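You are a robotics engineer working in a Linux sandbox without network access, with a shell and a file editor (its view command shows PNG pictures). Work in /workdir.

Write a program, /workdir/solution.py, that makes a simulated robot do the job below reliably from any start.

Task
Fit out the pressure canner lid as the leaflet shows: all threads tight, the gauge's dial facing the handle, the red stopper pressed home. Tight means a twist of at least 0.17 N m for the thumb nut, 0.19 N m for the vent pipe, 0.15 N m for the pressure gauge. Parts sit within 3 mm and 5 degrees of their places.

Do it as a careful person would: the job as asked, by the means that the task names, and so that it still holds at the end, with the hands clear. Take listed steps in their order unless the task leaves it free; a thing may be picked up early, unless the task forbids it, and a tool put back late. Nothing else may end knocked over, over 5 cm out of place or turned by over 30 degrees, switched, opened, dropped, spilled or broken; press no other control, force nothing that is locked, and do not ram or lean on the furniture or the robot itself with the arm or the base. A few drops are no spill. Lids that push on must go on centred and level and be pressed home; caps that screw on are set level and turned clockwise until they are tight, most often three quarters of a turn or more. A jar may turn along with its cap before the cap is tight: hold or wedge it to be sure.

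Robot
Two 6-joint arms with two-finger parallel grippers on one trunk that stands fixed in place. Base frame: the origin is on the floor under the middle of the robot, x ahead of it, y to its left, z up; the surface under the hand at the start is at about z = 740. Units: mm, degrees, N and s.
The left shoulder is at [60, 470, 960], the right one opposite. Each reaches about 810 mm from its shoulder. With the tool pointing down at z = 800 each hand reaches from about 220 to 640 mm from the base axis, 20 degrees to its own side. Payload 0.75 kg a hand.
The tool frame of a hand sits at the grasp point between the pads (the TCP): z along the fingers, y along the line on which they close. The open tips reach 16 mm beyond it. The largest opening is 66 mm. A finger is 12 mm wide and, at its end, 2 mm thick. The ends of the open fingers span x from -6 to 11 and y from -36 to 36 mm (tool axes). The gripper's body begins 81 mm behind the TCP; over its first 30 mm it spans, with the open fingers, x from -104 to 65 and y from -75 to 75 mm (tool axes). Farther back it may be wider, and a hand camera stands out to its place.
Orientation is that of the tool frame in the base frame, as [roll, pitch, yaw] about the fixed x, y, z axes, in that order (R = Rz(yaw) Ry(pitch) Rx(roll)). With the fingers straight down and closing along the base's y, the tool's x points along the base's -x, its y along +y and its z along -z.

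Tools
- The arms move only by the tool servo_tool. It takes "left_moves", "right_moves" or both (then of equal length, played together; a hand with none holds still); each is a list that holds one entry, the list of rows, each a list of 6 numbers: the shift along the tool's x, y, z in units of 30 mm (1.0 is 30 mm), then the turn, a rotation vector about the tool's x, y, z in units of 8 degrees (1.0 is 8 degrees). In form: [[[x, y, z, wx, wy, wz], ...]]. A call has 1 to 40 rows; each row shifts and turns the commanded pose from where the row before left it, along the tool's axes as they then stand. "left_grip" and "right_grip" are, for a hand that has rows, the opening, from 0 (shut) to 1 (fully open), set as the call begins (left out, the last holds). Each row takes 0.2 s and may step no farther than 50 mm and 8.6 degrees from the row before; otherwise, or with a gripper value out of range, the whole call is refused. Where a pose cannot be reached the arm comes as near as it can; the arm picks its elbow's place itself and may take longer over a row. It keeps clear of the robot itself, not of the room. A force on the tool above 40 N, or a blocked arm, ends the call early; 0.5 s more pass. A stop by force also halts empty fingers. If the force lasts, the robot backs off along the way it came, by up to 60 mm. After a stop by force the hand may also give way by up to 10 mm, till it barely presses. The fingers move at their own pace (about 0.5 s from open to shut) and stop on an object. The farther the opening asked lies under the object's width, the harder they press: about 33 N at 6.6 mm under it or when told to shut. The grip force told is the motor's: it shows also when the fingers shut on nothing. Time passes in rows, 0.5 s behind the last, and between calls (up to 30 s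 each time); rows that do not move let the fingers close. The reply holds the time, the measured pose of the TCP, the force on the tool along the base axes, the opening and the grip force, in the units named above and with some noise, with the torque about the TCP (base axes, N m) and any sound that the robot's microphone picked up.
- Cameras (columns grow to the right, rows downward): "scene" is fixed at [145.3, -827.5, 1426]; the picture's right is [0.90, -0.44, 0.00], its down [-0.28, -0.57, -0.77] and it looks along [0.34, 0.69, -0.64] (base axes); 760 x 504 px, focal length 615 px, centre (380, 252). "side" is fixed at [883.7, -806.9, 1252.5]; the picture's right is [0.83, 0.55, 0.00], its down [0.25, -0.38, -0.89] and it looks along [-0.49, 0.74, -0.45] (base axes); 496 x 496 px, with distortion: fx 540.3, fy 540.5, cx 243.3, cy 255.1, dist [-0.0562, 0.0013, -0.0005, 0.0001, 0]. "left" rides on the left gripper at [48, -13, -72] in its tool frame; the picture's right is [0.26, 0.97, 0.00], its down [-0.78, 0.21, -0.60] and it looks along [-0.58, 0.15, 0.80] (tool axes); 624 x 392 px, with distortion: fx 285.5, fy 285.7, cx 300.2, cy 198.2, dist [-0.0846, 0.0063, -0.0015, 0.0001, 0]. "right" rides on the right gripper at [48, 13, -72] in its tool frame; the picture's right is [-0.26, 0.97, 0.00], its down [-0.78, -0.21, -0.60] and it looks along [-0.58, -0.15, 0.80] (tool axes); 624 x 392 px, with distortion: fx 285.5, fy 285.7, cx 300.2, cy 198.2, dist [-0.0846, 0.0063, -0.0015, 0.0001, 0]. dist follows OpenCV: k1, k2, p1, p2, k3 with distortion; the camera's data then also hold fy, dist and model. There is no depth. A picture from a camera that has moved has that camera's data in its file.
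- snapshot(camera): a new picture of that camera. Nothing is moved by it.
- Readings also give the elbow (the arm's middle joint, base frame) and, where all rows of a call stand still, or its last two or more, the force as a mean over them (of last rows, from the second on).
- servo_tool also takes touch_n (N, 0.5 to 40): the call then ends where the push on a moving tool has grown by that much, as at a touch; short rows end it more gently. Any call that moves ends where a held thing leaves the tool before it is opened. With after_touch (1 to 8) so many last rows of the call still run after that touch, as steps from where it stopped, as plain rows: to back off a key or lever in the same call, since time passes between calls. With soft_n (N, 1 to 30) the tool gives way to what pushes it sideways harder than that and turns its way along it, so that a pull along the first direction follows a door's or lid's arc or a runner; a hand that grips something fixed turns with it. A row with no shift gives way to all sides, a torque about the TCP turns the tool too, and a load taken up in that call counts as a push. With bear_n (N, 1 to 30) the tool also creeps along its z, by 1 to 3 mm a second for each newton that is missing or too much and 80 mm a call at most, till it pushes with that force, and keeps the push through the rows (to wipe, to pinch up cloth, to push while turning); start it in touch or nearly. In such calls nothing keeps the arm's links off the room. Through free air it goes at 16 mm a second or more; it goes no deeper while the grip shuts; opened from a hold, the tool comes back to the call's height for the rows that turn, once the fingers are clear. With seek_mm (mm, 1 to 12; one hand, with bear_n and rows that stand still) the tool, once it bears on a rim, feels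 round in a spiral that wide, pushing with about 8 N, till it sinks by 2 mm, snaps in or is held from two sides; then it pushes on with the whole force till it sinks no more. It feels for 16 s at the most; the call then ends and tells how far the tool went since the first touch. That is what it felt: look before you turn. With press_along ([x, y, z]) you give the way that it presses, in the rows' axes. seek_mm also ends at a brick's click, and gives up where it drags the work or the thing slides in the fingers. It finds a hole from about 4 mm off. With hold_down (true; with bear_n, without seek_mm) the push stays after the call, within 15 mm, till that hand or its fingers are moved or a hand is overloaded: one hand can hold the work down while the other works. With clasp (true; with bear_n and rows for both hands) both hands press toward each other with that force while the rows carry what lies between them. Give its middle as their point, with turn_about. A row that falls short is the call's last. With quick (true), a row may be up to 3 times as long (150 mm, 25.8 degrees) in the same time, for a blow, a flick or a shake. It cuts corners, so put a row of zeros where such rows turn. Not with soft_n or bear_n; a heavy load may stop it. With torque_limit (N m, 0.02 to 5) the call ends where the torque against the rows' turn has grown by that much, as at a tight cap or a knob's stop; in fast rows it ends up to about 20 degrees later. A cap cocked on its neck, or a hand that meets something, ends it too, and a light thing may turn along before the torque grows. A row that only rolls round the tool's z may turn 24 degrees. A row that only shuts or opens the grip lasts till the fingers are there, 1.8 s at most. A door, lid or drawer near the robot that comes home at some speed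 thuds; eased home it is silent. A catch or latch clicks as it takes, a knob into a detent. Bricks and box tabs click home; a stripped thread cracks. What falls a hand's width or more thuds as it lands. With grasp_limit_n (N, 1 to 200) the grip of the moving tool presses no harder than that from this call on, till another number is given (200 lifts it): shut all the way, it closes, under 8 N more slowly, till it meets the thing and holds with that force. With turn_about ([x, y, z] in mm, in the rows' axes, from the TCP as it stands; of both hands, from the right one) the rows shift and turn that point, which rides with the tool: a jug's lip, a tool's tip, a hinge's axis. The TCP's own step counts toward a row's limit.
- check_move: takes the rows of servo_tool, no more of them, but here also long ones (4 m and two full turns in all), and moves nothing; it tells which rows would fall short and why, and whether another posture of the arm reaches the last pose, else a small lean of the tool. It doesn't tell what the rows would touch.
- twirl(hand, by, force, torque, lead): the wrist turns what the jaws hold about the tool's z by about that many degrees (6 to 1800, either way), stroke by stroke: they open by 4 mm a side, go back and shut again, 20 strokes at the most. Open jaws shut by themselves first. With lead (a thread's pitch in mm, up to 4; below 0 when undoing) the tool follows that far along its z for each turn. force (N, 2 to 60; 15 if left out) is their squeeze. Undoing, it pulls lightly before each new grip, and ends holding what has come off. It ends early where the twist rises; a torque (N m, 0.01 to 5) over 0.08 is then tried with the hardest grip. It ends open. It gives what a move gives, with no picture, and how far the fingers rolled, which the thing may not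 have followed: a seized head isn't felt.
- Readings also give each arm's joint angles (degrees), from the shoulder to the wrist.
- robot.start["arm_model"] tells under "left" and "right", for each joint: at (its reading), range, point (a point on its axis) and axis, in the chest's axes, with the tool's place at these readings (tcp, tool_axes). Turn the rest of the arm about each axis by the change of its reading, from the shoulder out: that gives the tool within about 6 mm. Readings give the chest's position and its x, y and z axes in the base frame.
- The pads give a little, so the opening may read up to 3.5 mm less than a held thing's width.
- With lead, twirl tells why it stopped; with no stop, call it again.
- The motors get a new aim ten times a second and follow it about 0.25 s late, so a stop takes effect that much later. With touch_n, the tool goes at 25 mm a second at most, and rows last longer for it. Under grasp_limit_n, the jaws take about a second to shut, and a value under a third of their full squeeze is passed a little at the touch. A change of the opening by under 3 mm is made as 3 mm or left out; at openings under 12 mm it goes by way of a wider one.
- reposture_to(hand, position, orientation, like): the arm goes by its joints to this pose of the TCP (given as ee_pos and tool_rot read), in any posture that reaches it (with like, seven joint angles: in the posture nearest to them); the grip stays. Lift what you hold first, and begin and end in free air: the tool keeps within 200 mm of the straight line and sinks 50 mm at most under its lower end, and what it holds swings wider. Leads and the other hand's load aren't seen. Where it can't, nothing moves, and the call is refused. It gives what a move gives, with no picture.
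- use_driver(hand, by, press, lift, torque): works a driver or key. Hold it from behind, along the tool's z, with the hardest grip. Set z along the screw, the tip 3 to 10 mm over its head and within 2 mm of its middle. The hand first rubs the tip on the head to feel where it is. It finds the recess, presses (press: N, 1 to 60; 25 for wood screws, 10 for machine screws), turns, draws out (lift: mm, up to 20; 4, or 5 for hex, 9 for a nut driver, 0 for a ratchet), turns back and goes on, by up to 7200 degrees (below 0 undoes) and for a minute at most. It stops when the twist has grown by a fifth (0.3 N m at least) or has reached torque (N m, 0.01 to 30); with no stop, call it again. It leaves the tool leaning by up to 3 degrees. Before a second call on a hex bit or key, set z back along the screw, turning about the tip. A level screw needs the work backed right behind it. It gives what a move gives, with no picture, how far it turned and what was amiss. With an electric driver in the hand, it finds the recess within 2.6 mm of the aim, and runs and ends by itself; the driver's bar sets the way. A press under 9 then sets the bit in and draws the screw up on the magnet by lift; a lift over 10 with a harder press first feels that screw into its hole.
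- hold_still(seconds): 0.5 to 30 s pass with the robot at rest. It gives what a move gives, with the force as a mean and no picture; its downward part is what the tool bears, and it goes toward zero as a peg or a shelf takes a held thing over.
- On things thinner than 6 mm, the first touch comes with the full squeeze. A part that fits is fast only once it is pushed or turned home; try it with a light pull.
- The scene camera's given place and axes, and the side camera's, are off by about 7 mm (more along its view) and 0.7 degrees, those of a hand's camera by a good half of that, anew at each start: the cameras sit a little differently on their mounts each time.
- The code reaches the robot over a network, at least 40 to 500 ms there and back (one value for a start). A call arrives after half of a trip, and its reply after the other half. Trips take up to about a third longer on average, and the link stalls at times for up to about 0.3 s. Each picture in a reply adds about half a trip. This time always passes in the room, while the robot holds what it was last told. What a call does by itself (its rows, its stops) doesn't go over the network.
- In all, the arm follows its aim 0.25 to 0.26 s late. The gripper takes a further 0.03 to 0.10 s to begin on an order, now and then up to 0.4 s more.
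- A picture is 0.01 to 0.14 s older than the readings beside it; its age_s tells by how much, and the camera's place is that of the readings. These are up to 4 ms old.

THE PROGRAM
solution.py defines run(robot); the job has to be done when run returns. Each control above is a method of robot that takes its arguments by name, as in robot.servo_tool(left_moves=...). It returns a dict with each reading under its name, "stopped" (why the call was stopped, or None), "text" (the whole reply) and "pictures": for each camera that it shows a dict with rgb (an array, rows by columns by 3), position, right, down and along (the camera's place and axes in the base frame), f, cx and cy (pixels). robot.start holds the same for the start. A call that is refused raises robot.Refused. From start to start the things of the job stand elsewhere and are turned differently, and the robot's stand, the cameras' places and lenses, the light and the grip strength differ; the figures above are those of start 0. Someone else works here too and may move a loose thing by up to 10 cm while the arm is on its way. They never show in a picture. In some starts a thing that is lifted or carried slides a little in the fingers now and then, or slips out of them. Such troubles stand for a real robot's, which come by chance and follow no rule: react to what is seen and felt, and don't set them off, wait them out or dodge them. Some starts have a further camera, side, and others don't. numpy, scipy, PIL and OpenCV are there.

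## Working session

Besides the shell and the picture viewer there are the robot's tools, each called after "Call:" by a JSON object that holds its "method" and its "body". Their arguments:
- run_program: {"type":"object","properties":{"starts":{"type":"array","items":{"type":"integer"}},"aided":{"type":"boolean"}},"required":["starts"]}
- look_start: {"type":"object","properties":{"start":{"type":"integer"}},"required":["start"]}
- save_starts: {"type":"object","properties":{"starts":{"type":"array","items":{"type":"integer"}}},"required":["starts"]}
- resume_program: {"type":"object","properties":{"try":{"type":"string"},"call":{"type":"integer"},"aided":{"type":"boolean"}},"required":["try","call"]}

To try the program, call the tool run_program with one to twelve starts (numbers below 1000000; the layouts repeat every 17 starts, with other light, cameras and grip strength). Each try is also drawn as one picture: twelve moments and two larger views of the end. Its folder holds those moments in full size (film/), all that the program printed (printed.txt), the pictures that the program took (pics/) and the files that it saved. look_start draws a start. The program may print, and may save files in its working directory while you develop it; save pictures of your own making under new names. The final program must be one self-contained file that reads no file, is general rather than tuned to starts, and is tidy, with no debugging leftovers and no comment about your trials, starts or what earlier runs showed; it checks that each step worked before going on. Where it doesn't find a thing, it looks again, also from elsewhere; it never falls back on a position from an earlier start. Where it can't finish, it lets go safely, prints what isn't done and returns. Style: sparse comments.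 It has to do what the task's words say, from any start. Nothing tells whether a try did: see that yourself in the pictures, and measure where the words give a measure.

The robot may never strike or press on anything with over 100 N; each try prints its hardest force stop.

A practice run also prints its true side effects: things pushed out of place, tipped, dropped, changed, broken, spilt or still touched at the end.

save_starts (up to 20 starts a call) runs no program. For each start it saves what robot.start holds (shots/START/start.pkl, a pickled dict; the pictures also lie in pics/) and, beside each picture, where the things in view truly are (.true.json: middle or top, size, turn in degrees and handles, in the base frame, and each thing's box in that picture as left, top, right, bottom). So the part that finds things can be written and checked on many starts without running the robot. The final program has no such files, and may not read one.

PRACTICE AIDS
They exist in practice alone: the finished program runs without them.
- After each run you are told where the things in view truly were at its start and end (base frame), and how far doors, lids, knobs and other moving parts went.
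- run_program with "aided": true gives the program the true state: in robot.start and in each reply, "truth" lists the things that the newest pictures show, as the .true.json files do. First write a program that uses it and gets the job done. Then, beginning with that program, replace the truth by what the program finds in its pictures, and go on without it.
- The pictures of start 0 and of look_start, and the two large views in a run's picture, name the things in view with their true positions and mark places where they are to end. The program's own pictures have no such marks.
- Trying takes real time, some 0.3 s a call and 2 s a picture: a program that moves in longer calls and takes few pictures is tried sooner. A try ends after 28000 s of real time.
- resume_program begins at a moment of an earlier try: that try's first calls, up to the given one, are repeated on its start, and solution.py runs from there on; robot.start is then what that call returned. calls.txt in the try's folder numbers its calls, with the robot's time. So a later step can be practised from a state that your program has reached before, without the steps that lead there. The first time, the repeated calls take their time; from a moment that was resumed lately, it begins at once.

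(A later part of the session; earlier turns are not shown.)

```bash
cd /workdir; mkdir -p dev v; cat > dev/truth.py <<'E'
import json,glob,sys
for s in range(17):
    T={}
    for f in glob.glob(f'shots/{s}/pics/*.true.json'):
        for t in json.load(open(f))['things']:
            T[(t['name'],tuple(t['centre']))]=t
    print('---',s, sorted(x.split('_')[-1] for x in glob.glob(f'shots/{s}/pics/*.png')))
    for k in sorted(T):
        t=T[k]; print('  ',t['name'],t['centre'],t['size'],t['yaw'],t['tilt'],t['foot_top_z'],{a:b for a,b in t.items() if a not in('name','centre','size','yaw','tilt','foot_top_z','box')} or '')
E
python3 dev/truth.py; python3 -c "
import cv2
im=cv2.imread('shots/0/pics/000_scene.png')
cv2.imwrite('v/a.png',cv2.resize(im[30:340,430:710],None,fx=4,fy=4,interpolation=cv2.INTER_CUBIC))
"
```

```text
--- 0 ['left.png', 'right.png', 'scene.png', 'side.png']
   bridge handle [603.0, 233.0, 767.0] [140.0, 24.0, 34.0] -69.0 0 [750.0, 784.0] 
   canner lid [506.0, -105.0, 780.0] [270.0, 270.0, 80.0] -87.0 0 [740.0, 820.0] 
   canner parts board [505.0, -380.0, 749.0] [220.0, 300.0, 19.0] -90.0 0 [740.0, 759.0] 
   canner parts board [505.0, 180.0, 751.0] [220.0, 300.0, 22.0] -90.0 0 [740.0, 761.0] 
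   pressure gauge [392.0, -464.0, 761.0] [56.0, 23.0, 74.0] -67.0 90 [749.0, 773.0] 
   pressure regulator [484.0, -402.0, 773.0] [38.0, 38.0, 46.0] 86.0 0 [750.0, 796.0] 
   safety stopper [534.0, 247.0, 759.0] [21.0, 21.0, 18.0] -128.0 0 [750.0, 768.0] 
   sealing washer [475.0, 150.0, 759.0] [25.0, 25.0, 4.0] -90.0 0 [757.0, 761.0] 
   sealing washer [475.0, 210.0, 759.0] [25.0, 25.0, 4.0] -90.0 0 [757.0, 761.0] 
   thumb nut [433.0, 33.0, 748.0] [25.0, 25.0, 16.0] -170.0 180 [740.0, 756.0] 
   thumb nut [507.0, 78.0, 758.0] [25.0, 25.0, 16.0] -60.0 0 [750.0, 766.0] 
   vent pipe [319.0, 294.0, 749.0] [25.0, 25.0, 44.0] -63.0 105 [727.0, 772.0] 
   weight ring [378.0, -349.0, 755.0] [42.0, 42.0, 10.0] 147.0 0 [750.0, 760.0] 
   weight ring [595.0, -336.0, 755.0] [42.0, 42.0, 10.0] -7.0 0 [750.0, 760.0] 
--- 1 ['left.png', 'right.png', 'scene.png', 'side.png']
   bridge handle [532.0, 213.0, 763.0] [140.0, 24.0, 34.0] 51.0 5 [740.0, 786.0] 
   canner lid [399.0, -92.0, 780.0] [270.0, 270.0, 80.0] -92.0 0 [740.0, 820.0] 
   canner parts board [383.0, -376.0, 749.0] [220.0, 300.0, 19.0] -94.0 0 [740.0, 759.0] 
   canner parts board [405.0, 180.0, 751.0] [220.0, 300.0, 22.0] -90.0 0 [740.0, 761.0] 
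   pressure gauge [490.0, -378.0, 761.0] [56.0, 23.0, 74.0] 42.0 90 [749.0, 773.0] 
   pressure regulator [410.0, -452.0, 773.0] [38.0, 38.0, 46.0] -167.0 0 [750.0, 796.0] 
   safety stopper [280.0, 95.0, 759.0] [21.0, 21.0, 18.0] 110.0 0 [750.0, 768.0] 
   sealing washer [375.0, 150.0, 759.0] [25.0, 25.0, 4.0] -90.0 0 [757.0, 761.0] 
   sealing washer [375.0, 210.0, 759.0] [25.0, 25.0, 4.0] -90.0 0 [757.0, 761.0] 
   thumb nut [283.0, 187.0, 758.0] [25.0, 25.0, 16.0] -144.0 0 [750.0, 766.0] 
   thumb nut [368.0, 299.0, 754.0] [25.0, 25.0, 16.0] -31.0 34 [737.0, 770.0] 
   vent pipe [278.0, 266.0, 759.0] [25.0, 25.0, 44.0] 99.0 105 [741.0, 777.0] 
   weight ring [320.0, -344.0, 755.0] [42.0, 42.0, 10.0] -40.0 0 [750.0, 760.0] 
   weight ring [423.0, -337.0, 755.0] [42.0, 42.0, 10.0] -77.0 0 [750.0, 760.0] 
--- 2 ['left.png', 'right.png', 'scene.png', 'side.png']
   bridge handle [562.0, 345.0, 767.0] [140.0, 24.0, 34.0] -120.0 0 [750.0, 784.0] 
   canner lid [450.0, -7.0, 780.0] [270.0, 270.0, 80.0] -90.0 0 [740.0, 820.0] 
   canner lid leaflet [723.0, 26.0, 873.0] [420.0, 193.0, 265.0] -89.0 0 [740.0, 1005.0] 
   canner parts board [455.0, -280.0, 749.0] [220.0, 300.0, 19.0] -90.0 0 [740.0, 759.0] 
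   canner parts board [455.0, 280.0, 751.0] [220.0, 300.0, 22.0] -90.0 0 [740.0, 761.0] 
   pressure gauge [345.0, -231.0, 761.0] [56.0, 23.0, 74.0] 60.0 90 [749.0, 773.0] 
   pressure regulator [433.0, -389.0, 773.0] [38.0, 38.0, 46.0] -94.0 0 [750.0, 796.0] 
   safety stopper [415.0, 176.0, 759.0] [21.0, 21.0, 18.0] -97.0 0 [750.0, 768.0] 
   sealing washer [425.0, 250.0, 759.0] [25.0, 25.0, 4.0] -90.0 0 [757.0, 761.0] 
   sealing washer [425.0, 310.0, 759.0] [25.0, 25.0, 4.0] -90.0 0 [757.0, 761.0] 
   thumb nut [294.0, 193.0, 753.0] [25.0, 25.0, 16.0] 161.0 30 [738.0, 768.0] 
   thumb nut [346.0, 401.0, 753.0] [25.0, 25.0, 16.0] -68.0 29 [738.0, 768.0] 
   vent pipe [490.0, 231.0, 759.0] [25.0, 25.0, 44.0] 25.0 105 [741.0, 777.0] 
   weight ring [308.0, -299.0, 755.0] [42.0, 42.0, 10.0] 176.0 0 [750.0, 760.0] 
   weight ring [497.0, -291.0, 755.0] [42.0, 42.0, 10.0] 12.0 0 [750.0, 760.0] 
--- 3 ['left.png', 'right.png', 'scene.png', 'side.png']
   bridge handle [679.0, 291.0, 763.0] [140.0, 24.0, 34.0] 24.0 5 [740.0, 786.0] 
   canner lid [516.0, -2.0, 780.0] [270.0, 270.0, 80.0] -86.0 0 [740.0, 820.0] 
   canner parts board [505.0, -280.0, 749.0] [220.0, 300.0, 19.0] -90.0 0 [740.0, 759.0] 
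   canner parts board [505.0, 280.0, 751.0] [220.0, 300.0, 22.0] -90.0 0 [740.0, 761.0] 
   pressure gauge [543.0, -387.0, 761.0] [56.0, 23.0, 74.0] 169.0 90 [749.0, 772.0] 
   pressure regulator [563.0, -233.0, 773.0] [38.0, 38.0, 46.0] -133.0 0 [750.0, 796.0] 
   safety stopper [518.0, 263.0, 759.0] [21.0, 21.0, 18.0] -130.0 0 [750.0, 768.0] 
   sealing washer [475.0, 250.0, 759.0] [25.0, 25.0, 4.0] -90.0 0 [757.0, 761.0] 
   sealing washer [475.0, 310.0, 759.0] [25.0, 25.0, 4.0] -90.0 0 [757.0, 761.0] 
   thumb nut [360.0, 252.0, 758.0] [25.0, 25.0, 16.0] -14.0 0 [750.0, 766.0] 
   thumb nut [421.0, 193.0, 758.0] [25.0, 25.0, 16.0] 143.0 0 [750.0, 766.0] 
   vent pipe [417.0, 378.0, 759.0] [25.0, 25.0, 44.0] -16.0 105 [741.0, 778.0] 
   weight ring [409.0, -313.0, 755.0] [42.0, 42.0, 10.0] -6.0 0 [750.0, 760.0] 
   weight ring [479.0, -366.0, 755.0] [42.0, 42.0, 10.0] 175.0 0 [750.0, 760.0] 
--- 4 ['left.png', 'right.png', 'scene.png', 'side.png']
   bridge handle [530.0, 371.0, 767.0] [140.0, 24.0, 34.0] 168.0 0 [750.0, 784.0] 
   canner lid [449.0, 50.0, 780.0] [270.0, 270.0, 80.0] -86.0 0 [740.0, 820.0] 
   canner lid leaflet [727.0, 5.0, 873.0] [420.0, 193.0, 265.0] -89.0 0 [740.0, 1005.0] 
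   canner parts board [436.0, -232.0, 749.0] [220.0, 300.0, 19.0] -95.0 0 [740.0, 759.0] 
   canner parts board [454.0, 336.0, 751.0] [220.0, 300.0, 22.0] -89.0 0 [740.0, 761.0] 
   pressure gauge [507.0, -226.0, 761.0] [56.0, 23.0, 74.0] -52.0 90 [749.0, 773.0] 
   pressure regulator [588.0, -210.0, 773.0] [38.0, 38.0, 46.0] 165.0 0 [750.0, 796.0] 
   safety stopper [370.0, 228.0, 759.0] [21.0, 21.0, 18.0] -140.0 0 [750.0, 768.0] 
   sealing washer [423.0, 365.0, 759.0] [25.0, 25.0, 4.0] -89.0 0 [757.0, 761.0] 
   sealing washer [424.0, 305.0, 759.0] [25.0, 25.0, 4.0] -89.0 0 [757.0, 761.0] 
   thumb nut [306.0, 367.0, 758.0] [25.0, 25.0, 16.0] 85.0 0 [750.0, 766.0] 
   thumb nut [457.0, 247.0, 758.0] [25.0, 25.0, 16.0] 145.0 0 [750.0, 766.0] 
   vent pipe [366.0, 489.0, 749.0] [25.0, 25.0, 44.0] 41.0 105 [729.0, 770.0] 
   weight ring [330.0, -238.0, 755.0] [42.0, 42.0, 10.0] 32.0 0 [750.0, 760.0] 
   weight ring [428.0, -333.0, 755.0] [42.0, 42.0, 10.0] 11.0 0 [750.0, 760.0] 
--- 5 ['left.png', 'right.png', 'scene.png', 'side.png']
   bridge handle [642.0, 274.0, 757.0] [140.0, 24.0, 34.0] -108.0 0 [740.0, 774.0] 
   canner lid [458.0, -47.0, 780.0] [270.0, 270.0, 80.0] -172.0 0 [740.0, 820.0] 
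   canner lid leaflet [730.0, -87.0, 873.0] [420.0, 193.0, 265.0] -91.0 0 [740.0, 1005.0] 
   canner parts board [438.0, 259.0, 751.0] [220.0, 300.0, 22.0] -83.0 0 [740.0, 761.0] 
   canner parts board [451.0, -335.0, 749.0] [220.0, 300.0, 19.0] -93.0 0 [740.0, 759.0] 
   pressure gauge [330.0, -385.0, 761.0] [56.0, 23.0, 74.0] 173.0 90 [749.0, 773.0] 
   pressure regulator [312.0, -295.0, 773.0] [38.0, 38.0, 46.0] -163.0 0 [750.0, 796.0] 
   safety stopper [330.0, 165.0, 759.0] [21.0, 21.0, 18.0] -23.0 0 [750.0, 768.0] 
   sealing washer [404.0, 285.0, 759.0] [25.0, 25.0, 4.0] -83.0 0 [757.0, 761.0] 
   sealing washer [411.0, 226.0, 759.0] [25.0, 25.0, 4.0] -83.0 0 [757.0, 761.0] 
   thumb nut [299.0, 208.0, 758.0] [25.0, 25.0, 16.0] -113.0 0 [750.0, 766.0] 
   thumb nut [465.0, 345.0, 758.0] [25.0, 25.0, 16.0] 120.0 0 [750.0, 766.0] 
   vent pipe [296.0, 330.0, 759.0] [25.0, 25.0, 44.0] 99.0 105 [741.0, 777.0] 
   weight ring [393.0, -289.0, 755.0] [42.0, 42.0, 10.0] 1.0 0 [750.0, 760.0] 
   weight ring [453.0, -402.0, 755.0] [42.0, 42.0, 10.0] 133.0 0 [750.0, 760.0] 
--- 6 ['left.png', 'right.png', 'scene.png', 'side.png']
   bridge handle [665.0, 314.0, 763.0] [140.0, 24.0, 34.0] -99.0 5 [740.0, 786.0] 
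   canner lid [495.0, -6.0, 780.0] [270.0, 270.0, 80.0] -87.0 0 [740.0, 820.0] 
   canner parts board [505.0, -280.0, 749.0] [220.0, 300.0, 19.0] -90.0 0 [740.0, 759.0] 
   canner parts board [505.0, 291.0, 751.0] [220.0, 300.0, 22.0] -88.0 0 [740.0, 761.0] 
   pressure gauge [631.0, -321.0, 761.0] [56.0, 23.0, 74.0] -24.0 90 [749.0, 773.0] 
   pressure regulator [487.0, -231.0, 773.0] [38.0, 38.0, 46.0] 47.0 0 [750.0, 796.0] 
   safety stopper [365.0, 252.0, 759.0] [21.0, 21.0, 18.0] -60.0 0 [750.0, 768.0] 
   sealing washer [474.0, 321.0, 759.0] [25.0, 25.0, 4.0] -88.0 0 [757.0, 761.0] 
   sealing washer [476.0, 261.0, 759.0] [25.0, 25.0, 4.0] -88.0 0 [757.0, 761.0] 
   thumb nut [341.0, 364.0, 753.0] [25.0, 25.0, 16.0] -48.0 28 [737.0, 768.0] 
   thumb nut [458.0, 408.0, 754.0] [25.0, 25.0, 16.0] -37.0 39 [737.0, 771.0] 
   vent pipe [527.0, 365.0, 759.0] [25.0, 25.0, 44.0] 19.0 105 [741.0, 778.0] 
   weight ring [413.0, -370.0, 755.0] [42.0, 42.0, 10.0] -69.0 0 [750.0, 760.0] 
   weight ring [559.0, -351.0, 755.0] [42.0, 42.0, 10.0] -58.0 0 [750.0, 760.0] 
--- 7 ['left.png', 'right.png', 'scene.png', 'side.png']
   bridge handle [550.0, 289.0, 763.0] [140.0, 24.0, 34.0] 38.0 5 [740.0, 786.0] 
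   canner lid [406.0, 19.0, 780.0] [270.0, 270.0, 80.0] -90.0 0 [740.0, 820.0] 
   canner lid leaflet [684.0, -34.0, 873.0] [420.0, 193.0, 265.0] -88.0 0 [740.0, 1005.0] 
   canner parts board [403.0, -277.0, 749.0] [220.0, 300.0, 19.0] -94.0 0 [740.0, 759.0] 
   canner parts board [405.0, 280.0, 751.0] [220.0, 300.0, 22.0] -90.0 0 [740.0, 761.0] 
   pressure gauge [512.0, -240.0, 761.0] [56.0, 23.0, 74.0] 114.0 90 [749.0, 773.0] 
   pressure regulator [281.0, -238.0, 773.0] [38.0, 38.0, 46.0] 161.0 0 [750.0, 796.0] 
   safety stopper [328.0, 404.0, 751.0] [21.0, 21.0, 18.0] -178.0 90 [736.0, 765.0] 
   sealing washer [375.0, 250.0, 759.0] [25.0, 25.0, 4.0] -90.0 0 [757.0, 761.0] 
   sealing washer [375.0, 310.0, 759.0] [25.0, 25.0, 4.0] -90.0 0 [757.0, 761.0] 
   thumb nut [265.0, 349.0, 758.0] [25.0, 25.0, 16.0] 159.0 0 [750.0, 766.0] 
   thumb nut [310.0, 368.0, 758.0] [25.0, 25.0, 16.0] 61.0 0 [750.0, 766.0] 
   vent pipe [445.0, 373.0, 759.0] [25.0, 25.0, 44.0] 67.0 105 [737.0, 782.0] 
   weight ring [328.0, -378.0, 755.0] [42.0, 42.0, 10.0] 89.0 0 [750.0, 760.0] 
   weight ring [399.0, -377.0, 755.0] [42.0, 42.0, 10.0] 94.0 0 [750.0, 760.0] 
--- 8 ['left.png', 'right.png', 'scene.png', 'side.png']
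   bridge handle [619.0, 283.0, 767.0] [140.0, 24.0, 34.0] -76.0 0 [750.0, 784.0] 
   canner lid [522.0, -8.0, 780.0] [270.0, 270.0, 80.0] -89.0 0 [740.0, 820.0] 
   canner lid leaflet [778.0, 27.0, 873.0] [420.0, 193.0, 265.0] -89.0 0 [740.0, 1005.0] 
   canner parts board [506.0, -282.0, 749.0] [220.0, 300.0, 19.0] -91.0 0 [740.0, 759.0] 
   canner parts board [509.0, 266.0, 751.0] [220.0, 300.0, 22.0] -92.0 0 [740.0, 761.0] 
   pressure gauge [495.0, -317.0, 761.0] [56.0, 23.0, 74.0] 154.0 90 [749.0, 773.0] 
   pressure regulator [643.0, -306.0, 773.0] [38.0, 38.0, 46.0] -55.0 0 [750.0, 796.0] 
   safety stopper [452.0, 183.0, 759.0] [21.0, 21.0, 18.0] -175.0 0 [750.0, 768.0] 
   sealing washer [477.0, 238.0, 759.0] [25.0, 25.0, 4.0] -92.0 0 [757.0, 761.0] 
   sealing washer [480.0, 298.0, 759.0] [25.0, 25.0, 4.0] -92.0 0 [757.0, 761.0] 
   thumb nut [345.0, 263.0, 753.0] [25.0, 25.0, 16.0] -136.0 27 [737.0, 768.0] 
   thumb nut [474.0, 361.0, 758.0] [25.0, 25.0, 16.0] 73.0 0 [750.0, 766.0] 
   vent pipe [408.0, 329.0, 759.0] [25.0, 25.0, 44.0] -168.0 105 [741.0, 777.0] 
   weight ring [403.0, -363.0, 755.0] [42.0, 42.0, 10.0] -177.0 0 [750.0, 760.0] 
   weight ring [411.0, -282.0, 755.0] [42.0, 42.0, 10.0] 87.0 0 [750.0, 760.0] 
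--- 9 ['left.png', 'right.png', 'scene.png', 'side.png']
   bridge handle [556.0, 304.0, 767.0] [140.0, 24.0, 34.0] -59.0 0 [750.0, 784.0] 
   canner lid [468.0, -52.0, 780.0] [270.0, 270.0, 80.0] -89.0 0 [740.0, 820.0] 
   canner lid leaflet [719.0, 19.0, 873.0] [420.0, 193.0, 265.0] -91.0 0 [740.0, 1005.0] 
   canner parts board [452.0, 237.0, 751.0] [220.0, 300.0, 22.0] -89.0 0 [740.0, 761.0] 
   canner parts board [457.0, -329.0, 749.0] [220.0, 300.0, 19.0] -92.0 0 [740.0, 759.0] 
   pressure gauge [547.0, -412.0, 761.0] [56.0, 23.0, 74.0] -141.0 90 [749.0, 773.0] 
   pressure regulator [381.0, -289.0, 773.0] [38.0, 38.0, 46.0] 125.0 0 [750.0, 796.0] 
   safety stopper [405.0, 167.0, 759.0] [21.0, 21.0, 18.0] -157.0 0 [750.0, 768.0] 
   sealing washer [421.0, 266.0, 759.0] [25.0, 25.0, 4.0] -89.0 0 [757.0, 761.0] 
   sealing washer [422.0, 206.0, 759.0] [25.0, 25.0, 4.0] -89.0 0 [757.0, 761.0] 
   thumb nut [293.0, 161.0, 753.0] [25.0, 25.0, 16.0] -163.0 33 [738.0, 768.0] 
   thumb nut [333.0, 115.0, 753.0] [25.0, 25.0, 16.0] 8.0 32 [739.0, 768.0] 
   vent pipe [383.0, 239.0, 759.0] [25.0, 25.0, 44.0] 80.0 105 [741.0, 777.0] 
   weight ring [360.0, -405.0, 755.0] [42.0, 42.0, 10.0] -107.0 0 [750.0, 760.0] 
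   weight ring [477.0, -345.0, 755.0] [42.0, 42.0, 10.0] 6.0 0 [750.0, 760.0] 
--- 10 ['left.png', 'right.png', 'scene.png', 'side.png']
   bridge handle [693.0, 314.0, 762.0] [140.0, 24.0, 34.0] 54.0 7 [739.0, 786.0] 
   canner lid [491.0, 1.0, 780.0] [270.0, 270.0, 80.0] 86.0 0 [740.0, 820.0] 
   canner lid leaflet [783.0, -84.0, 873.0] [420.0, 193.0, 265.0] -87.0 0 [740.0, 1005.0] 
   canner parts board [505.0, -280.0, 749.0] [220.0, 300.0, 19.0] -90.0 0 [740.0, 759.0] 
   canner parts board [505.0, 280.0, 751.0] [220.0, 300.0, 22.0] -90.0 0 [740.0, 761.0] 
   pressure gauge [426.0, -311.0, 761.0] [56.0, 23.0, 74.0] -112.0 90 [749.0, 773.0] 
   pressure regulator [494.0, -259.0, 773.0] [38.0, 38.0, 46.0] -166.0 0 [750.0, 796.0] 
   safety stopper [472.0, 360.0, 759.0] [21.0, 21.0, 18.0] 100.0 0 [750.0, 768.0] 
   sealing washer [475.0, 250.0, 759.0] [25.0, 25.0, 4.0] -90.0 0 [757.0, 761.0] 
   sealing washer [475.0, 310.0, 759.0] [25.0, 25.0, 4.0] -90.0 0 [757.0, 761.0] 
   thumb nut [357.0, 271.0, 758.0] [25.0, 25.0, 16.0] 37.0 0 [750.0, 766.0] 
   thumb nut [405.0, 177.0, 758.0] [25.0, 25.0, 16.0] -1.0 0 [750.0, 766.0] 
   vent pipe [540.0, 381.0, 759.0] [25.0, 25.0, 44.0] -5.0 105 [741.0, 777.0] 
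   weight ring [357.0, -329.0, 755.0] [42.0, 42.0, 10.0] -95.0 0 [750.0, 760.0] 
   weight ring [481.0, -385.0, 755.0] [42.0, 42.0, 10.0] 28.0 0 [750.0, 760.0] 
--- 11 ['left.png', 'right.png', 'scene.png', 'side.png']
   bridge handle [682.0, 209.0, 763.0] [140.0, 24.0, 34.0] 141.0 5 [740.0, 786.0] 
   canner lid [525.0, -100.0, 780.0] [270.0, 270.0, 80.0] -90.0 0 [740.0, 820.0] 
   canner parts board [499.0, -374.0, 749.0] [220.0, 300.0, 19.0] -93.0 0 [740.0, 759.0] 
   canner parts board [503.0, 176.0, 751.0] [220.0, 300.0, 22.0] -91.0 0 [740.0, 761.0] 
   pressure gauge [624.0, -378.0, 761.0] [56.0, 23.0, 74.0] 70.0 91 [749.0, 773.0] 
   pressure regulator [542.0, -483.0, 773.0] [38.0, 38.0, 46.0] -164.0 0 [750.0, 796.0] 
   safety stopper [555.0, 265.0, 759.0] [21.0, 21.0, 18.0] 21.0 0 [750.0, 768.0] 
   sealing washer [472.0, 147.0, 759.0] [25.0, 25.0, 4.0] -91.0 0 [757.0, 761.0] 
   sealing washer [473.0, 207.0, 759.0] [25.0, 25.0, 4.0] -91.0 0 [757.0, 761.0] 
   thumb nut [312.0, 124.0, 748.0] [25.0, 25.0, 16.0] -104.0 180 [740.0, 756.0] 
   thumb nut [395.0, 78.0, 758.0] [25.0, 25.0, 16.0] -3.0 0 [750.0, 766.0] 
   vent pipe [383.0, 291.0, 754.0] [25.0, 25.0, 44.0] 106.0 86 [740.0, 768.0] 
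   weight ring [480.0, -397.0, 755.0] [42.0, 42.0, 10.0] -18.0 0 [750.0, 760.0] 
   weight ring [561.0, -381.0, 755.0] [42.0, 42.0, 10.0] 62.0 0 [750.0, 760.0] 
--- 12 ['left.png', 'right.png', 'scene.png', 'side.png']
   bridge handle [576.0, 344.0, 767.0] [140.0, 24.0, 34.0] 136.0 0 [750.0, 784.0] 
   canner lid [451.0, -3.0, 780.0] [270.0, 270.0, 80.0] -91.0 0 [740.0, 820.0] 
   canner lid leaflet [728.0, 12.0, 873.0] [420.0, 193.0, 265.0] -90.0 0 [740.0, 1005.0] 
   canner parts board [455.0, -280.0, 749.0] [220.0, 300.0, 19.0] -90.0 0 [740.0, 759.0] 
   canner parts board [456.0, 289.0, 751.0] [220.0, 300.0, 22.0] -92.0 0 [740.0, 761.0] 
   pressure gauge [477.0, -360.0, 761.0] [56.0, 23.0, 74.0] -26.0 91 [749.0, 773.0] 
   pressure regulator [308.0, -312.0, 773.0] [38.0, 38.0, 46.0] 177.0 0 [750.0, 796.0] 
   safety stopper [480.0, 275.0, 759.0] [21.0, 21.0, 18.0] 110.0 0 [750.0, 768.0] 
   sealing washer [425.0, 260.0, 759.0] [25.0, 25.0, 4.0] -92.0 0 [757.0, 761.0] 
   sealing washer [427.0, 320.0, 759.0] [25.0, 25.0, 4.0] -92.0 0 [757.0, 761.0] 
   thumb nut [273.0, 337.0, 748.0] [25.0, 25.0, 16.0] 98.0 180 [740.0, 756.0] 
   thumb nut [430.0, 195.0, 758.0] [25.0, 25.0, 16.0] 134.0 0 [750.0, 766.0] 
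   vent pipe [355.0, 209.0, 759.0] [25.0, 25.0, 44.0] -161.0 105 [741.0, 777.0] 
   weight ring [582.0, -384.0, 755.0] [42.0, 42.0, 10.0] -92.0 0 [750.0, 760.0] 
   weight ring [592.0, -272.0, 755.0] [42.0, 42.0, 10.0] 96.0 0 [750.0, 760.0] 
--- 13 ['left.png', 'right.png', 'scene.png', 'side.png']
   bridge handle [551.0, 330.0, 763.0] [140.0, 24.0, 34.0] -23.0 5 [740.0, 786.0] 
   canner lid [397.0, 59.0, 780.0] [270.0, 270.0, 80.0] -89.0 0 [740.0, 820.0] 
   canner lid leaflet [681.0, 36.0, 873.0] [420.0, 193.0, 265.0] -86.0 0 [740.0, 1005.0] 
   canner parts board [381.0, -224.0, 749.0] [220.0, 300.0, 19.0] -85.0 0 [740.0, 759.0] 
   canner parts board [386.0, 342.0, 751.0] [220.0, 300.0, 22.0] -93.0 0 [740.0, 761.0] 
   pressure gauge [453.0, -258.0, 761.0] [56.0, 23.0, 74.0] -130.0 90 [749.0, 773.0] 
   pressure regulator [386.0, -328.0, 773.0] [38.0, 38.0, 46.0] 63.0 0 [750.0, 796.0] 
   safety stopper [473.0, 434.0, 759.0] [21.0, 21.0, 18.0] 127.0 0 [750.0, 768.0] 
   sealing washer [355.0, 313.0, 759.0] [25.0, 25.0, 4.0] -93.0 0 [757.0, 761.0] 
   sealing washer [358.0, 373.0, 759.0] [25.0, 25.0, 4.0] -93.0 0 [757.0, 761.0] 
   thumb nut [289.0, 249.0, 758.0] [25.0, 25.0, 16.0] -139.0 0 [750.0, 766.0] 
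   thumb nut [376.0, 254.0, 758.0] [25.0, 25.0, 16.0] -77.0 0 [750.0, 766.0] 
   vent pipe [354.0, 444.0, 759.0] [25.0, 25.0, 44.0] 24.0 105 [739.0, 779.0] 
   weight ring [279.0, -258.0, 755.0] [42.0, 42.0, 10.0] 7.0 0 [750.0, 760.0] 
   weight ring [359.0, -237.0, 755.0] [42.0, 42.0, 10.0] -177.0 0 [750.0, 760.0] 
--- 14 ['left.png', 'right.png', 'scene.png', 'side.png']
   bridge handle [640.0, 292.0, 763.0] [140.0, 24.0, 34.0] -167.0 5 [740.0, 786.0] 
   canner lid [490.0, -5.0, 780.0] [270.0, 270.0, 80.0] -90.0 0 [740.0, 820.0] 
   canner parts board [505.0, -280.0, 749.0] [220.0, 300.0, 19.0] -90.0 0 [740.0, 759.0] 
   canner parts board [505.0, 280.0, 751.0] [220.0, 300.0, 22.0] -90.0 0 [740.0, 761.0] 
   pressure gauge [393.0, -359.0, 761.0] [56.0, 23.0, 74.0] 44.0 90 [749.0, 773.0] 
   pressure regulator [464.0, -249.0, 773.0] [38.0, 38.0, 46.0] -76.0 0 [750.0, 796.0] 
   safety stopper [431.0, 360.0, 759.0] [21.0, 21.0, 18.0] -77.0 0 [750.0, 768.0] 
   sealing washer [475.0, 250.0, 759.0] [25.0, 25.0, 4.0] -90.0 0 [757.0, 761.0] 
   sealing washer [475.0, 310.0, 759.0] [25.0, 25.0, 4.0] -90.0 0 [757.0, 761.0] 
   thumb nut [346.0, 253.0, 754.0] [25.0, 25.0, 16.0] -169.0 35 [739.0, 768.0] 
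   thumb nut [531.0, 403.0, 748.0] [25.0, 25.0, 16.0] 127.0 0 [740.0, 756.0] 
   vent pipe [353.0, 366.0, 755.0] [25.0, 25.0, 44.0] 177.0 125 [728.0, 782.0] 
   weight ring [603.0, -236.0, 755.0] [42.0, 42.0, 10.0] -70.0 0 [750.0, 760.0] 
   weight ring [653.0, -383.0, 753.0] [42.0, 42.0, 10.0] 85.0 25 [737.0, 770.0] 
--- 15 ['left.png', 'right.png', 'scene.png', 'side.png']
   bridge handle [569.0, 359.0, 763.0] [140.0, 24.0, 34.0] -171.0 5 [740.0, 786.0] 
   canner lid [452.0, 87.0, 780.0] [270.0, 270.0, 80.0] -92.0 0 [740.0, 820.0] 
   canner lid leaflet [737.0, 80.0, 873.0] [420.0, 193.0, 265.0] -87.0 0 [740.0, 1005.0] 
   canner parts board [438.0, 372.0, 751.0] [220.0, 300.0, 22.0] -89.0 0 [740.0, 761.0] 
   canner parts board [455.0, -180.0, 749.0] [220.0, 300.0, 19.0] -90.0 0 [740.0, 759.0] 
   pressure gauge [458.0, -192.0, 761.0] [56.0, 23.0, 74.0] 161.0 90 [749.0, 773.0] 
   pressure regulator [309.0, -233.0, 773.0] [38.0, 38.0, 46.0] -177.0 0 [750.0, 796.0] 
   safety stopper [508.0, 506.0, 750.0] [21.0, 21.0, 18.0] -174.0 90 [736.0, 765.0] 
   sealing washer [407.0, 402.0, 759.0] [25.0, 25.0, 4.0] -89.0 0 [757.0, 761.0] 
   sealing washer [408.0, 342.0, 759.0] [25.0, 25.0, 4.0] -89.0 0 [757.0, 761.0] 
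   thumb nut [343.0, 332.0, 758.0] [25.0, 25.0, 16.0] 85.0 0 [750.0, 766.0] 
   thumb nut [380.0, 475.0, 758.0] [25.0, 25.0, 16.0] 27.0 0 [750.0, 766.0] 
   vent pipe [301.0, 276.0, 759.0] [25.0, 25.0, 44.0] -50.0 105 [741.0, 778.0] 
   weight ring [562.0, -271.0, 755.0] [42.0, 42.0, 10.0] 59.0 0 [750.0, 760.0] 
   weight ring [569.0, -182.0, 755.0] [42.0, 42.0, 10.0] -57.0 0 [750.0, 760.0] 
--- 16 ['left.png', 'right.png', 'scene.png', 'side.png']
   bridge handle [665.0, 289.0, 763.0] [140.0, 24.0, 34.0] -30.0 5 [740.0, 786.0] 
   canner lid [512.0, 5.0, 780.0] [270.0, 270.0, 80.0] -94.0 0 [740.0, 820.0] 
   canner parts board [507.0, 281.0, 751.0] [220.0, 300.0, 22.0] -90.0 0 [740.0, 761.0] 
   canner parts board [509.0, -284.0, 749.0] [220.0, 300.0, 19.0] -89.0 0 [740.0, 759.0] 
   pressure gauge [557.0, -381.0, 761.0] [56.0, 23.0, 74.0] -32.0 91 [749.0, 773.0] 
   pressure regulator [633.0, -255.0, 773.0] [38.0, 38.0, 46.0] 124.0 0 [750.0, 796.0] 
   safety stopper [347.0, 192.0, 749.0] [21.0, 21.0, 18.0] -57.0 0 [740.0, 758.0] 
   sealing washer [477.0, 251.0, 759.0] [25.0, 25.0, 4.0] -90.0 0 [757.0, 761.0] 
   sealing washer [477.0, 311.0, 759.0] [25.0, 25.0, 4.0] -90.0 0 [757.0, 761.0] 
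   thumb nut [419.0, 211.0, 758.0] [25.0, 25.0, 16.0] -152.0 0 [750.0, 766.0] 
   thumb nut [558.0, 372.0, 758.0] [25.0, 25.0, 16.0] 52.0 0 [750.0, 766.0] 
   vent pipe [500.0, 375.0, 759.0] [25.0, 25.0, 44.0] 80.0 105 [740.0, 779.0] 
   weight ring [374.0, -384.0, 755.0] [42.0, 42.0, 10.0] -159.0 0 [750.0, 760.0] 
   weight ring [489.0, -283.0, 755.0] [42.0, 42.0, 10.0] 80.0 0 [750.0, 760.0] 
```

View /workdir/v/a.png

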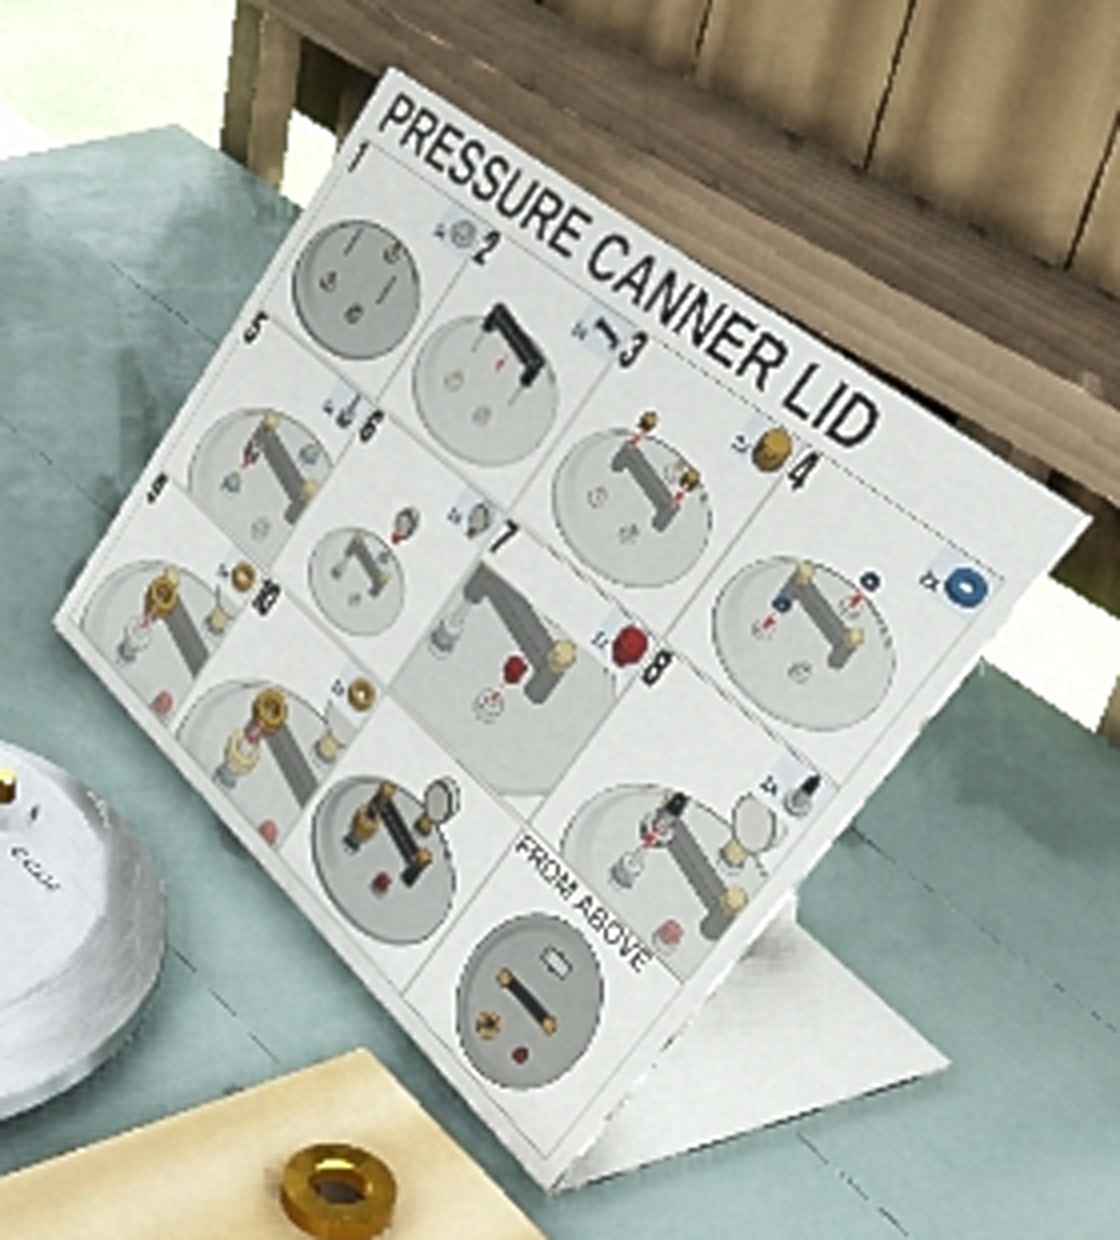

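```bash
cd /workdir; python3 -c "
import cv2,numpy as np
ims=[cv2.resize(cv2.imread(f'shots/{s}/pics/000_scene.png'),(570,378),interpolation=cv2.INTER_AREA) for s in range(1,10)]
cv2.imwrite('v/a.png',np.vstack([np.hstack(ims[i*3:i*3+3]) for i in range(3)]))
ims=[cv2.resize(cv2.imread(f'shots/{s}/pics/000_scene.png'),(570,378),interpolation=cv2.INTER_AREA) for s in list(range(10,17))+[0,0]]
cv2.imwrite('v/b.png',np.vstack([np.hstack(ims[i*3:i*3+3]) for i in range(3)]))
import pickle
for s in range(17):
    d=pickle.load(open(f'shots/{s}/start.pkl','rb'))
    print(s,d['left_ee_pos'],d['right_ee_pos'],d['left_tool_rot'],d['chest position'],[(c,p['rgb'].shape[:2],p['f'],p['cx'],p['cy']) for c,p in d['pictures'].items()], d['pictures']['scene']['position'])
"
```

```text
0 [264.1, 116.9, 1089.2] [327.3, -130.9, 1033.4] [179.4, -0.5, 179.8] [0.1, 0.0, 960.0] [('scene', (504, 760), 614.9, 380.0, 252.0), ('right', (392, 624), 285.5, 300.2, 198.2), ('left', (392, 624), 285.5, 300.2, 198.2), ('side', (496, 496), 540.3, 243.3, 255.1)] [ 145.3 -827.5 1426. ]
1 [325.2, 137.8, 1004.9] [259.8, -126.4, 1092.3] [179.4, -0.6, 179.7] [0.1, 0.1, 959.9] [('scene', (504, 760), 628.1, 380.0, 252.0), ('right', (392, 624), 285.5, 300.2, 198.2), ('left', (392, 624), 285.5, 300.2, 198.2), ('side', (496, 496), 537.8, 243.3, 255.1)] [ 100.8 -824.5 1359.3]
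2 [308.6, 172.9, 1073.1] [378.7, -173.6, 999.5] [179.3, -0.5, 179.9] [-0.0, -0.1, 960.1] [('scene', (504, 760), 545.9, 380.0, 252.0), ('right', (392, 624), 285.5, 300.2, 198.2), ('left', (392, 624), 285.5, 300.2, 198.2), ('side', (496, 496), 612.6, 243.3, 255.1)] [ 697.9 -659.3 1448. ]
3 [348.4, 230.7, 1045.9] [333.9, -112.5, 1002.2] [179.5, -0.6, 179.9] [-0.1, -0.1, 959.9] [('scene', (504, 760), 692.4, 380.0, 252.0), ('right', (392, 624), 285.5, 300.2, 198.2), ('left', (392, 624), 285.5, 300.2, 198.2), ('side', (496, 496), 479.4, 243.3, 255.1)] [ 135.3 -775.  1414.3]
4 [403.3, 341.5, 1038.1] [348.0, -50.7, 962.3] [179.7, -0.9, 179.9] [0.1, -0.0, 959.9] [('scene', (504, 760), 515.0, 380.0, 252.0), ('right', (392, 624), 285.5, 300.2, 198.2), ('left', (392, 624), 285.5, 300.2, 198.2), ('side', (496, 496), 501.0, 243.3, 255.1)] [ 680.2  558.7 1633.3]
5 [314.7, 160.6, 1081.4] [341.0, -89.6, 985.8] [179.3, -0.5, 179.9] [0.1, 0.1, 960.1] [('scene', (504, 760), 612.3, 380.0, 252.0), ('right', (392, 624), 285.5, 300.2, 198.2), ('left', (392, 624), 285.5, 300.2, 198.2), ('side', (496, 496), 411.2, 243.3, 255.1)] [ 209.4 -810.5 1404.7]
6 [421.9, 281.4, 993.2] [269.8, -102.8, 1064.2] [179.6, -0.8, 179.8] [-0.0, -0.2, 959.8] [('scene', (504, 760), 524.4, 380.0, 252.0), ('right', (392, 624), 285.5, 300.2, 198.2), ('left', (392, 624), 285.5, 300.2, 198.2), ('side', (496, 496), 634.7, 243.3, 255.1)] [ 112.4  533.9 1626.7]
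7 [397.7, 213.9, 1007.3] [280.4, -68.2, 1090.1] [179.4, -0.7, 179.9] [0.1, -0.0, 960.0] [('scene', (504, 760), 595.9, 380.0, 252.0), ('right', (392, 624), 285.5, 300.2, 198.2), ('left', (392, 624), 285.5, 300.2, 198.2), ('side', (496, 496), 630.6, 243.3, 255.1)] [ 117.1 -771.  1371.2]
8 [356.5, 217.0, 1003.3] [392.1, -139.0, 963.2] [179.5, -0.7, 179.9] [0.1, -0.0, 960.1] [('scene', (504, 760), 625.4, 380.0, 252.0), ('right', (392, 624), 285.5, 300.2, 198.2), ('left', (392, 624), 285.5, 300.2, 198.2), ('side', (496, 496), 634.7, 243.3, 255.1)] [ 167.1  565.1 1572.9]
9 [327.0, 133.6, 1047.3] [451.3, -270.8, 993.3] [179.3, -0.6, 179.8] [-0.1, 0.0, 959.7] [('scene', (504, 760), 498.2, 380.0, 252.0), ('right', (392, 624), 285.5, 300.2, 198.2), ('left', (392, 624), 285.5, 300.2, 198.2), ('side', (496, 496), 459.6, 243.3, 255.1)] [ 738.6  512.4 1590.7]
10 [414.4, 284.5, 1047.5] [395.6, -130.6, 964.1] [179.6, -0.7, 179.9] [-0.0, 0.0, 960.0] [('scene', (504, 760), 692.0, 380.0, 252.0), ('right', (392, 624), 285.5, 300.2, 198.2), ('left', (392, 624), 285.5, 300.2, 198.2), ('side', (496, 496), 538.3, 243.3, 255.1)] [ -25.8 -625.8 1907.3]
11 [334.0, 114.2, 1025.1] [367.3, -197.6, 1035.8] [179.2, -0.6, 179.8] [0.1, 0.0, 960.0] [('scene', (504, 760), 692.4, 380.0, 252.0), ('right', (392, 624), 285.5, 300.2, 198.2), ('left', (392, 624), 285.5, 300.2, 198.2), ('side', (496, 496), 481.6, 243.3, 255.1)] [ -10.2 -714.7 1970.2]
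12 [374.2, 183.9, 990.4] [333.5, -115.0, 1041.7] [179.5, -0.7, 179.8] [0.1, 0.1, 960.3] [('scene', (504, 760), 508.2, 380.0, 252.0), ('right', (392, 624), 285.5, 300.2, 198.2), ('left', (392, 624), 285.5, 300.2, 198.2), ('side', (496, 496), 431.7, 243.3, 255.1)] [ 680.2  505.1 1652.3]
13 [402.4, 405.4, 1048.0] [352.2, -8.7, 961.7] [179.7, -0.8, 180.0] [-0.0, -0.2, 959.8] [('scene', (504, 760), 692.4, 380.0, 252.0), ('right', (392, 624), 285.5, 300.2, 198.2), ('left', (392, 624), 285.5, 300.2, 198.2), ('side', (496, 496), 624.3, 243.3, 255.1)] [ -81.1 -686.8 1839.2]
14 [315.6, 158.6, 1068.3] [335.4, -108.0, 1015.5] [179.3, -0.6, 179.8] [-0.1, 0.0, 959.9] [('scene', (504, 760), 582.1, 380.0, 252.0), ('right', (392, 624), 285.5, 300.2, 198.2), ('left', (392, 624), 285.5, 300.2, 198.2), ('side', (496, 496), 495.4, 243.3, 255.1)] [ -31.2 -471.  1624.1]
15 [378.5, 303.3, 1034.4] [350.3, -37.4, 999.4] [179.5, -0.6, 179.9] [-0.0, 0.0, 960.0] [('scene', (504, 760), 561.0, 380.0, 252.0), ('right', (392, 624), 285.5, 300.2, 198.2), ('left', (392, 624), 285.5, 300.2, 198.2), ('side', (496, 496), 628.7, 243.3, 255.1)] [ 767.5  699.1 1538.7]
16 [397.0, 264.1, 1001.0] [268.9, -104.7, 1070.7] [179.5, -0.7, 179.9] [0.1, -0.0, 960.0] [('scene', (504, 760), 563.3, 380.0, 252.0), ('right', (392, 624), 285.5, 300.2, 198.2), ('left', (392, 624), 285.5, 300.2, 198.2), ('side', (496, 496), 634.7, 243.3, 255.1)] [  97.9 -714.8 1431.1]
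```

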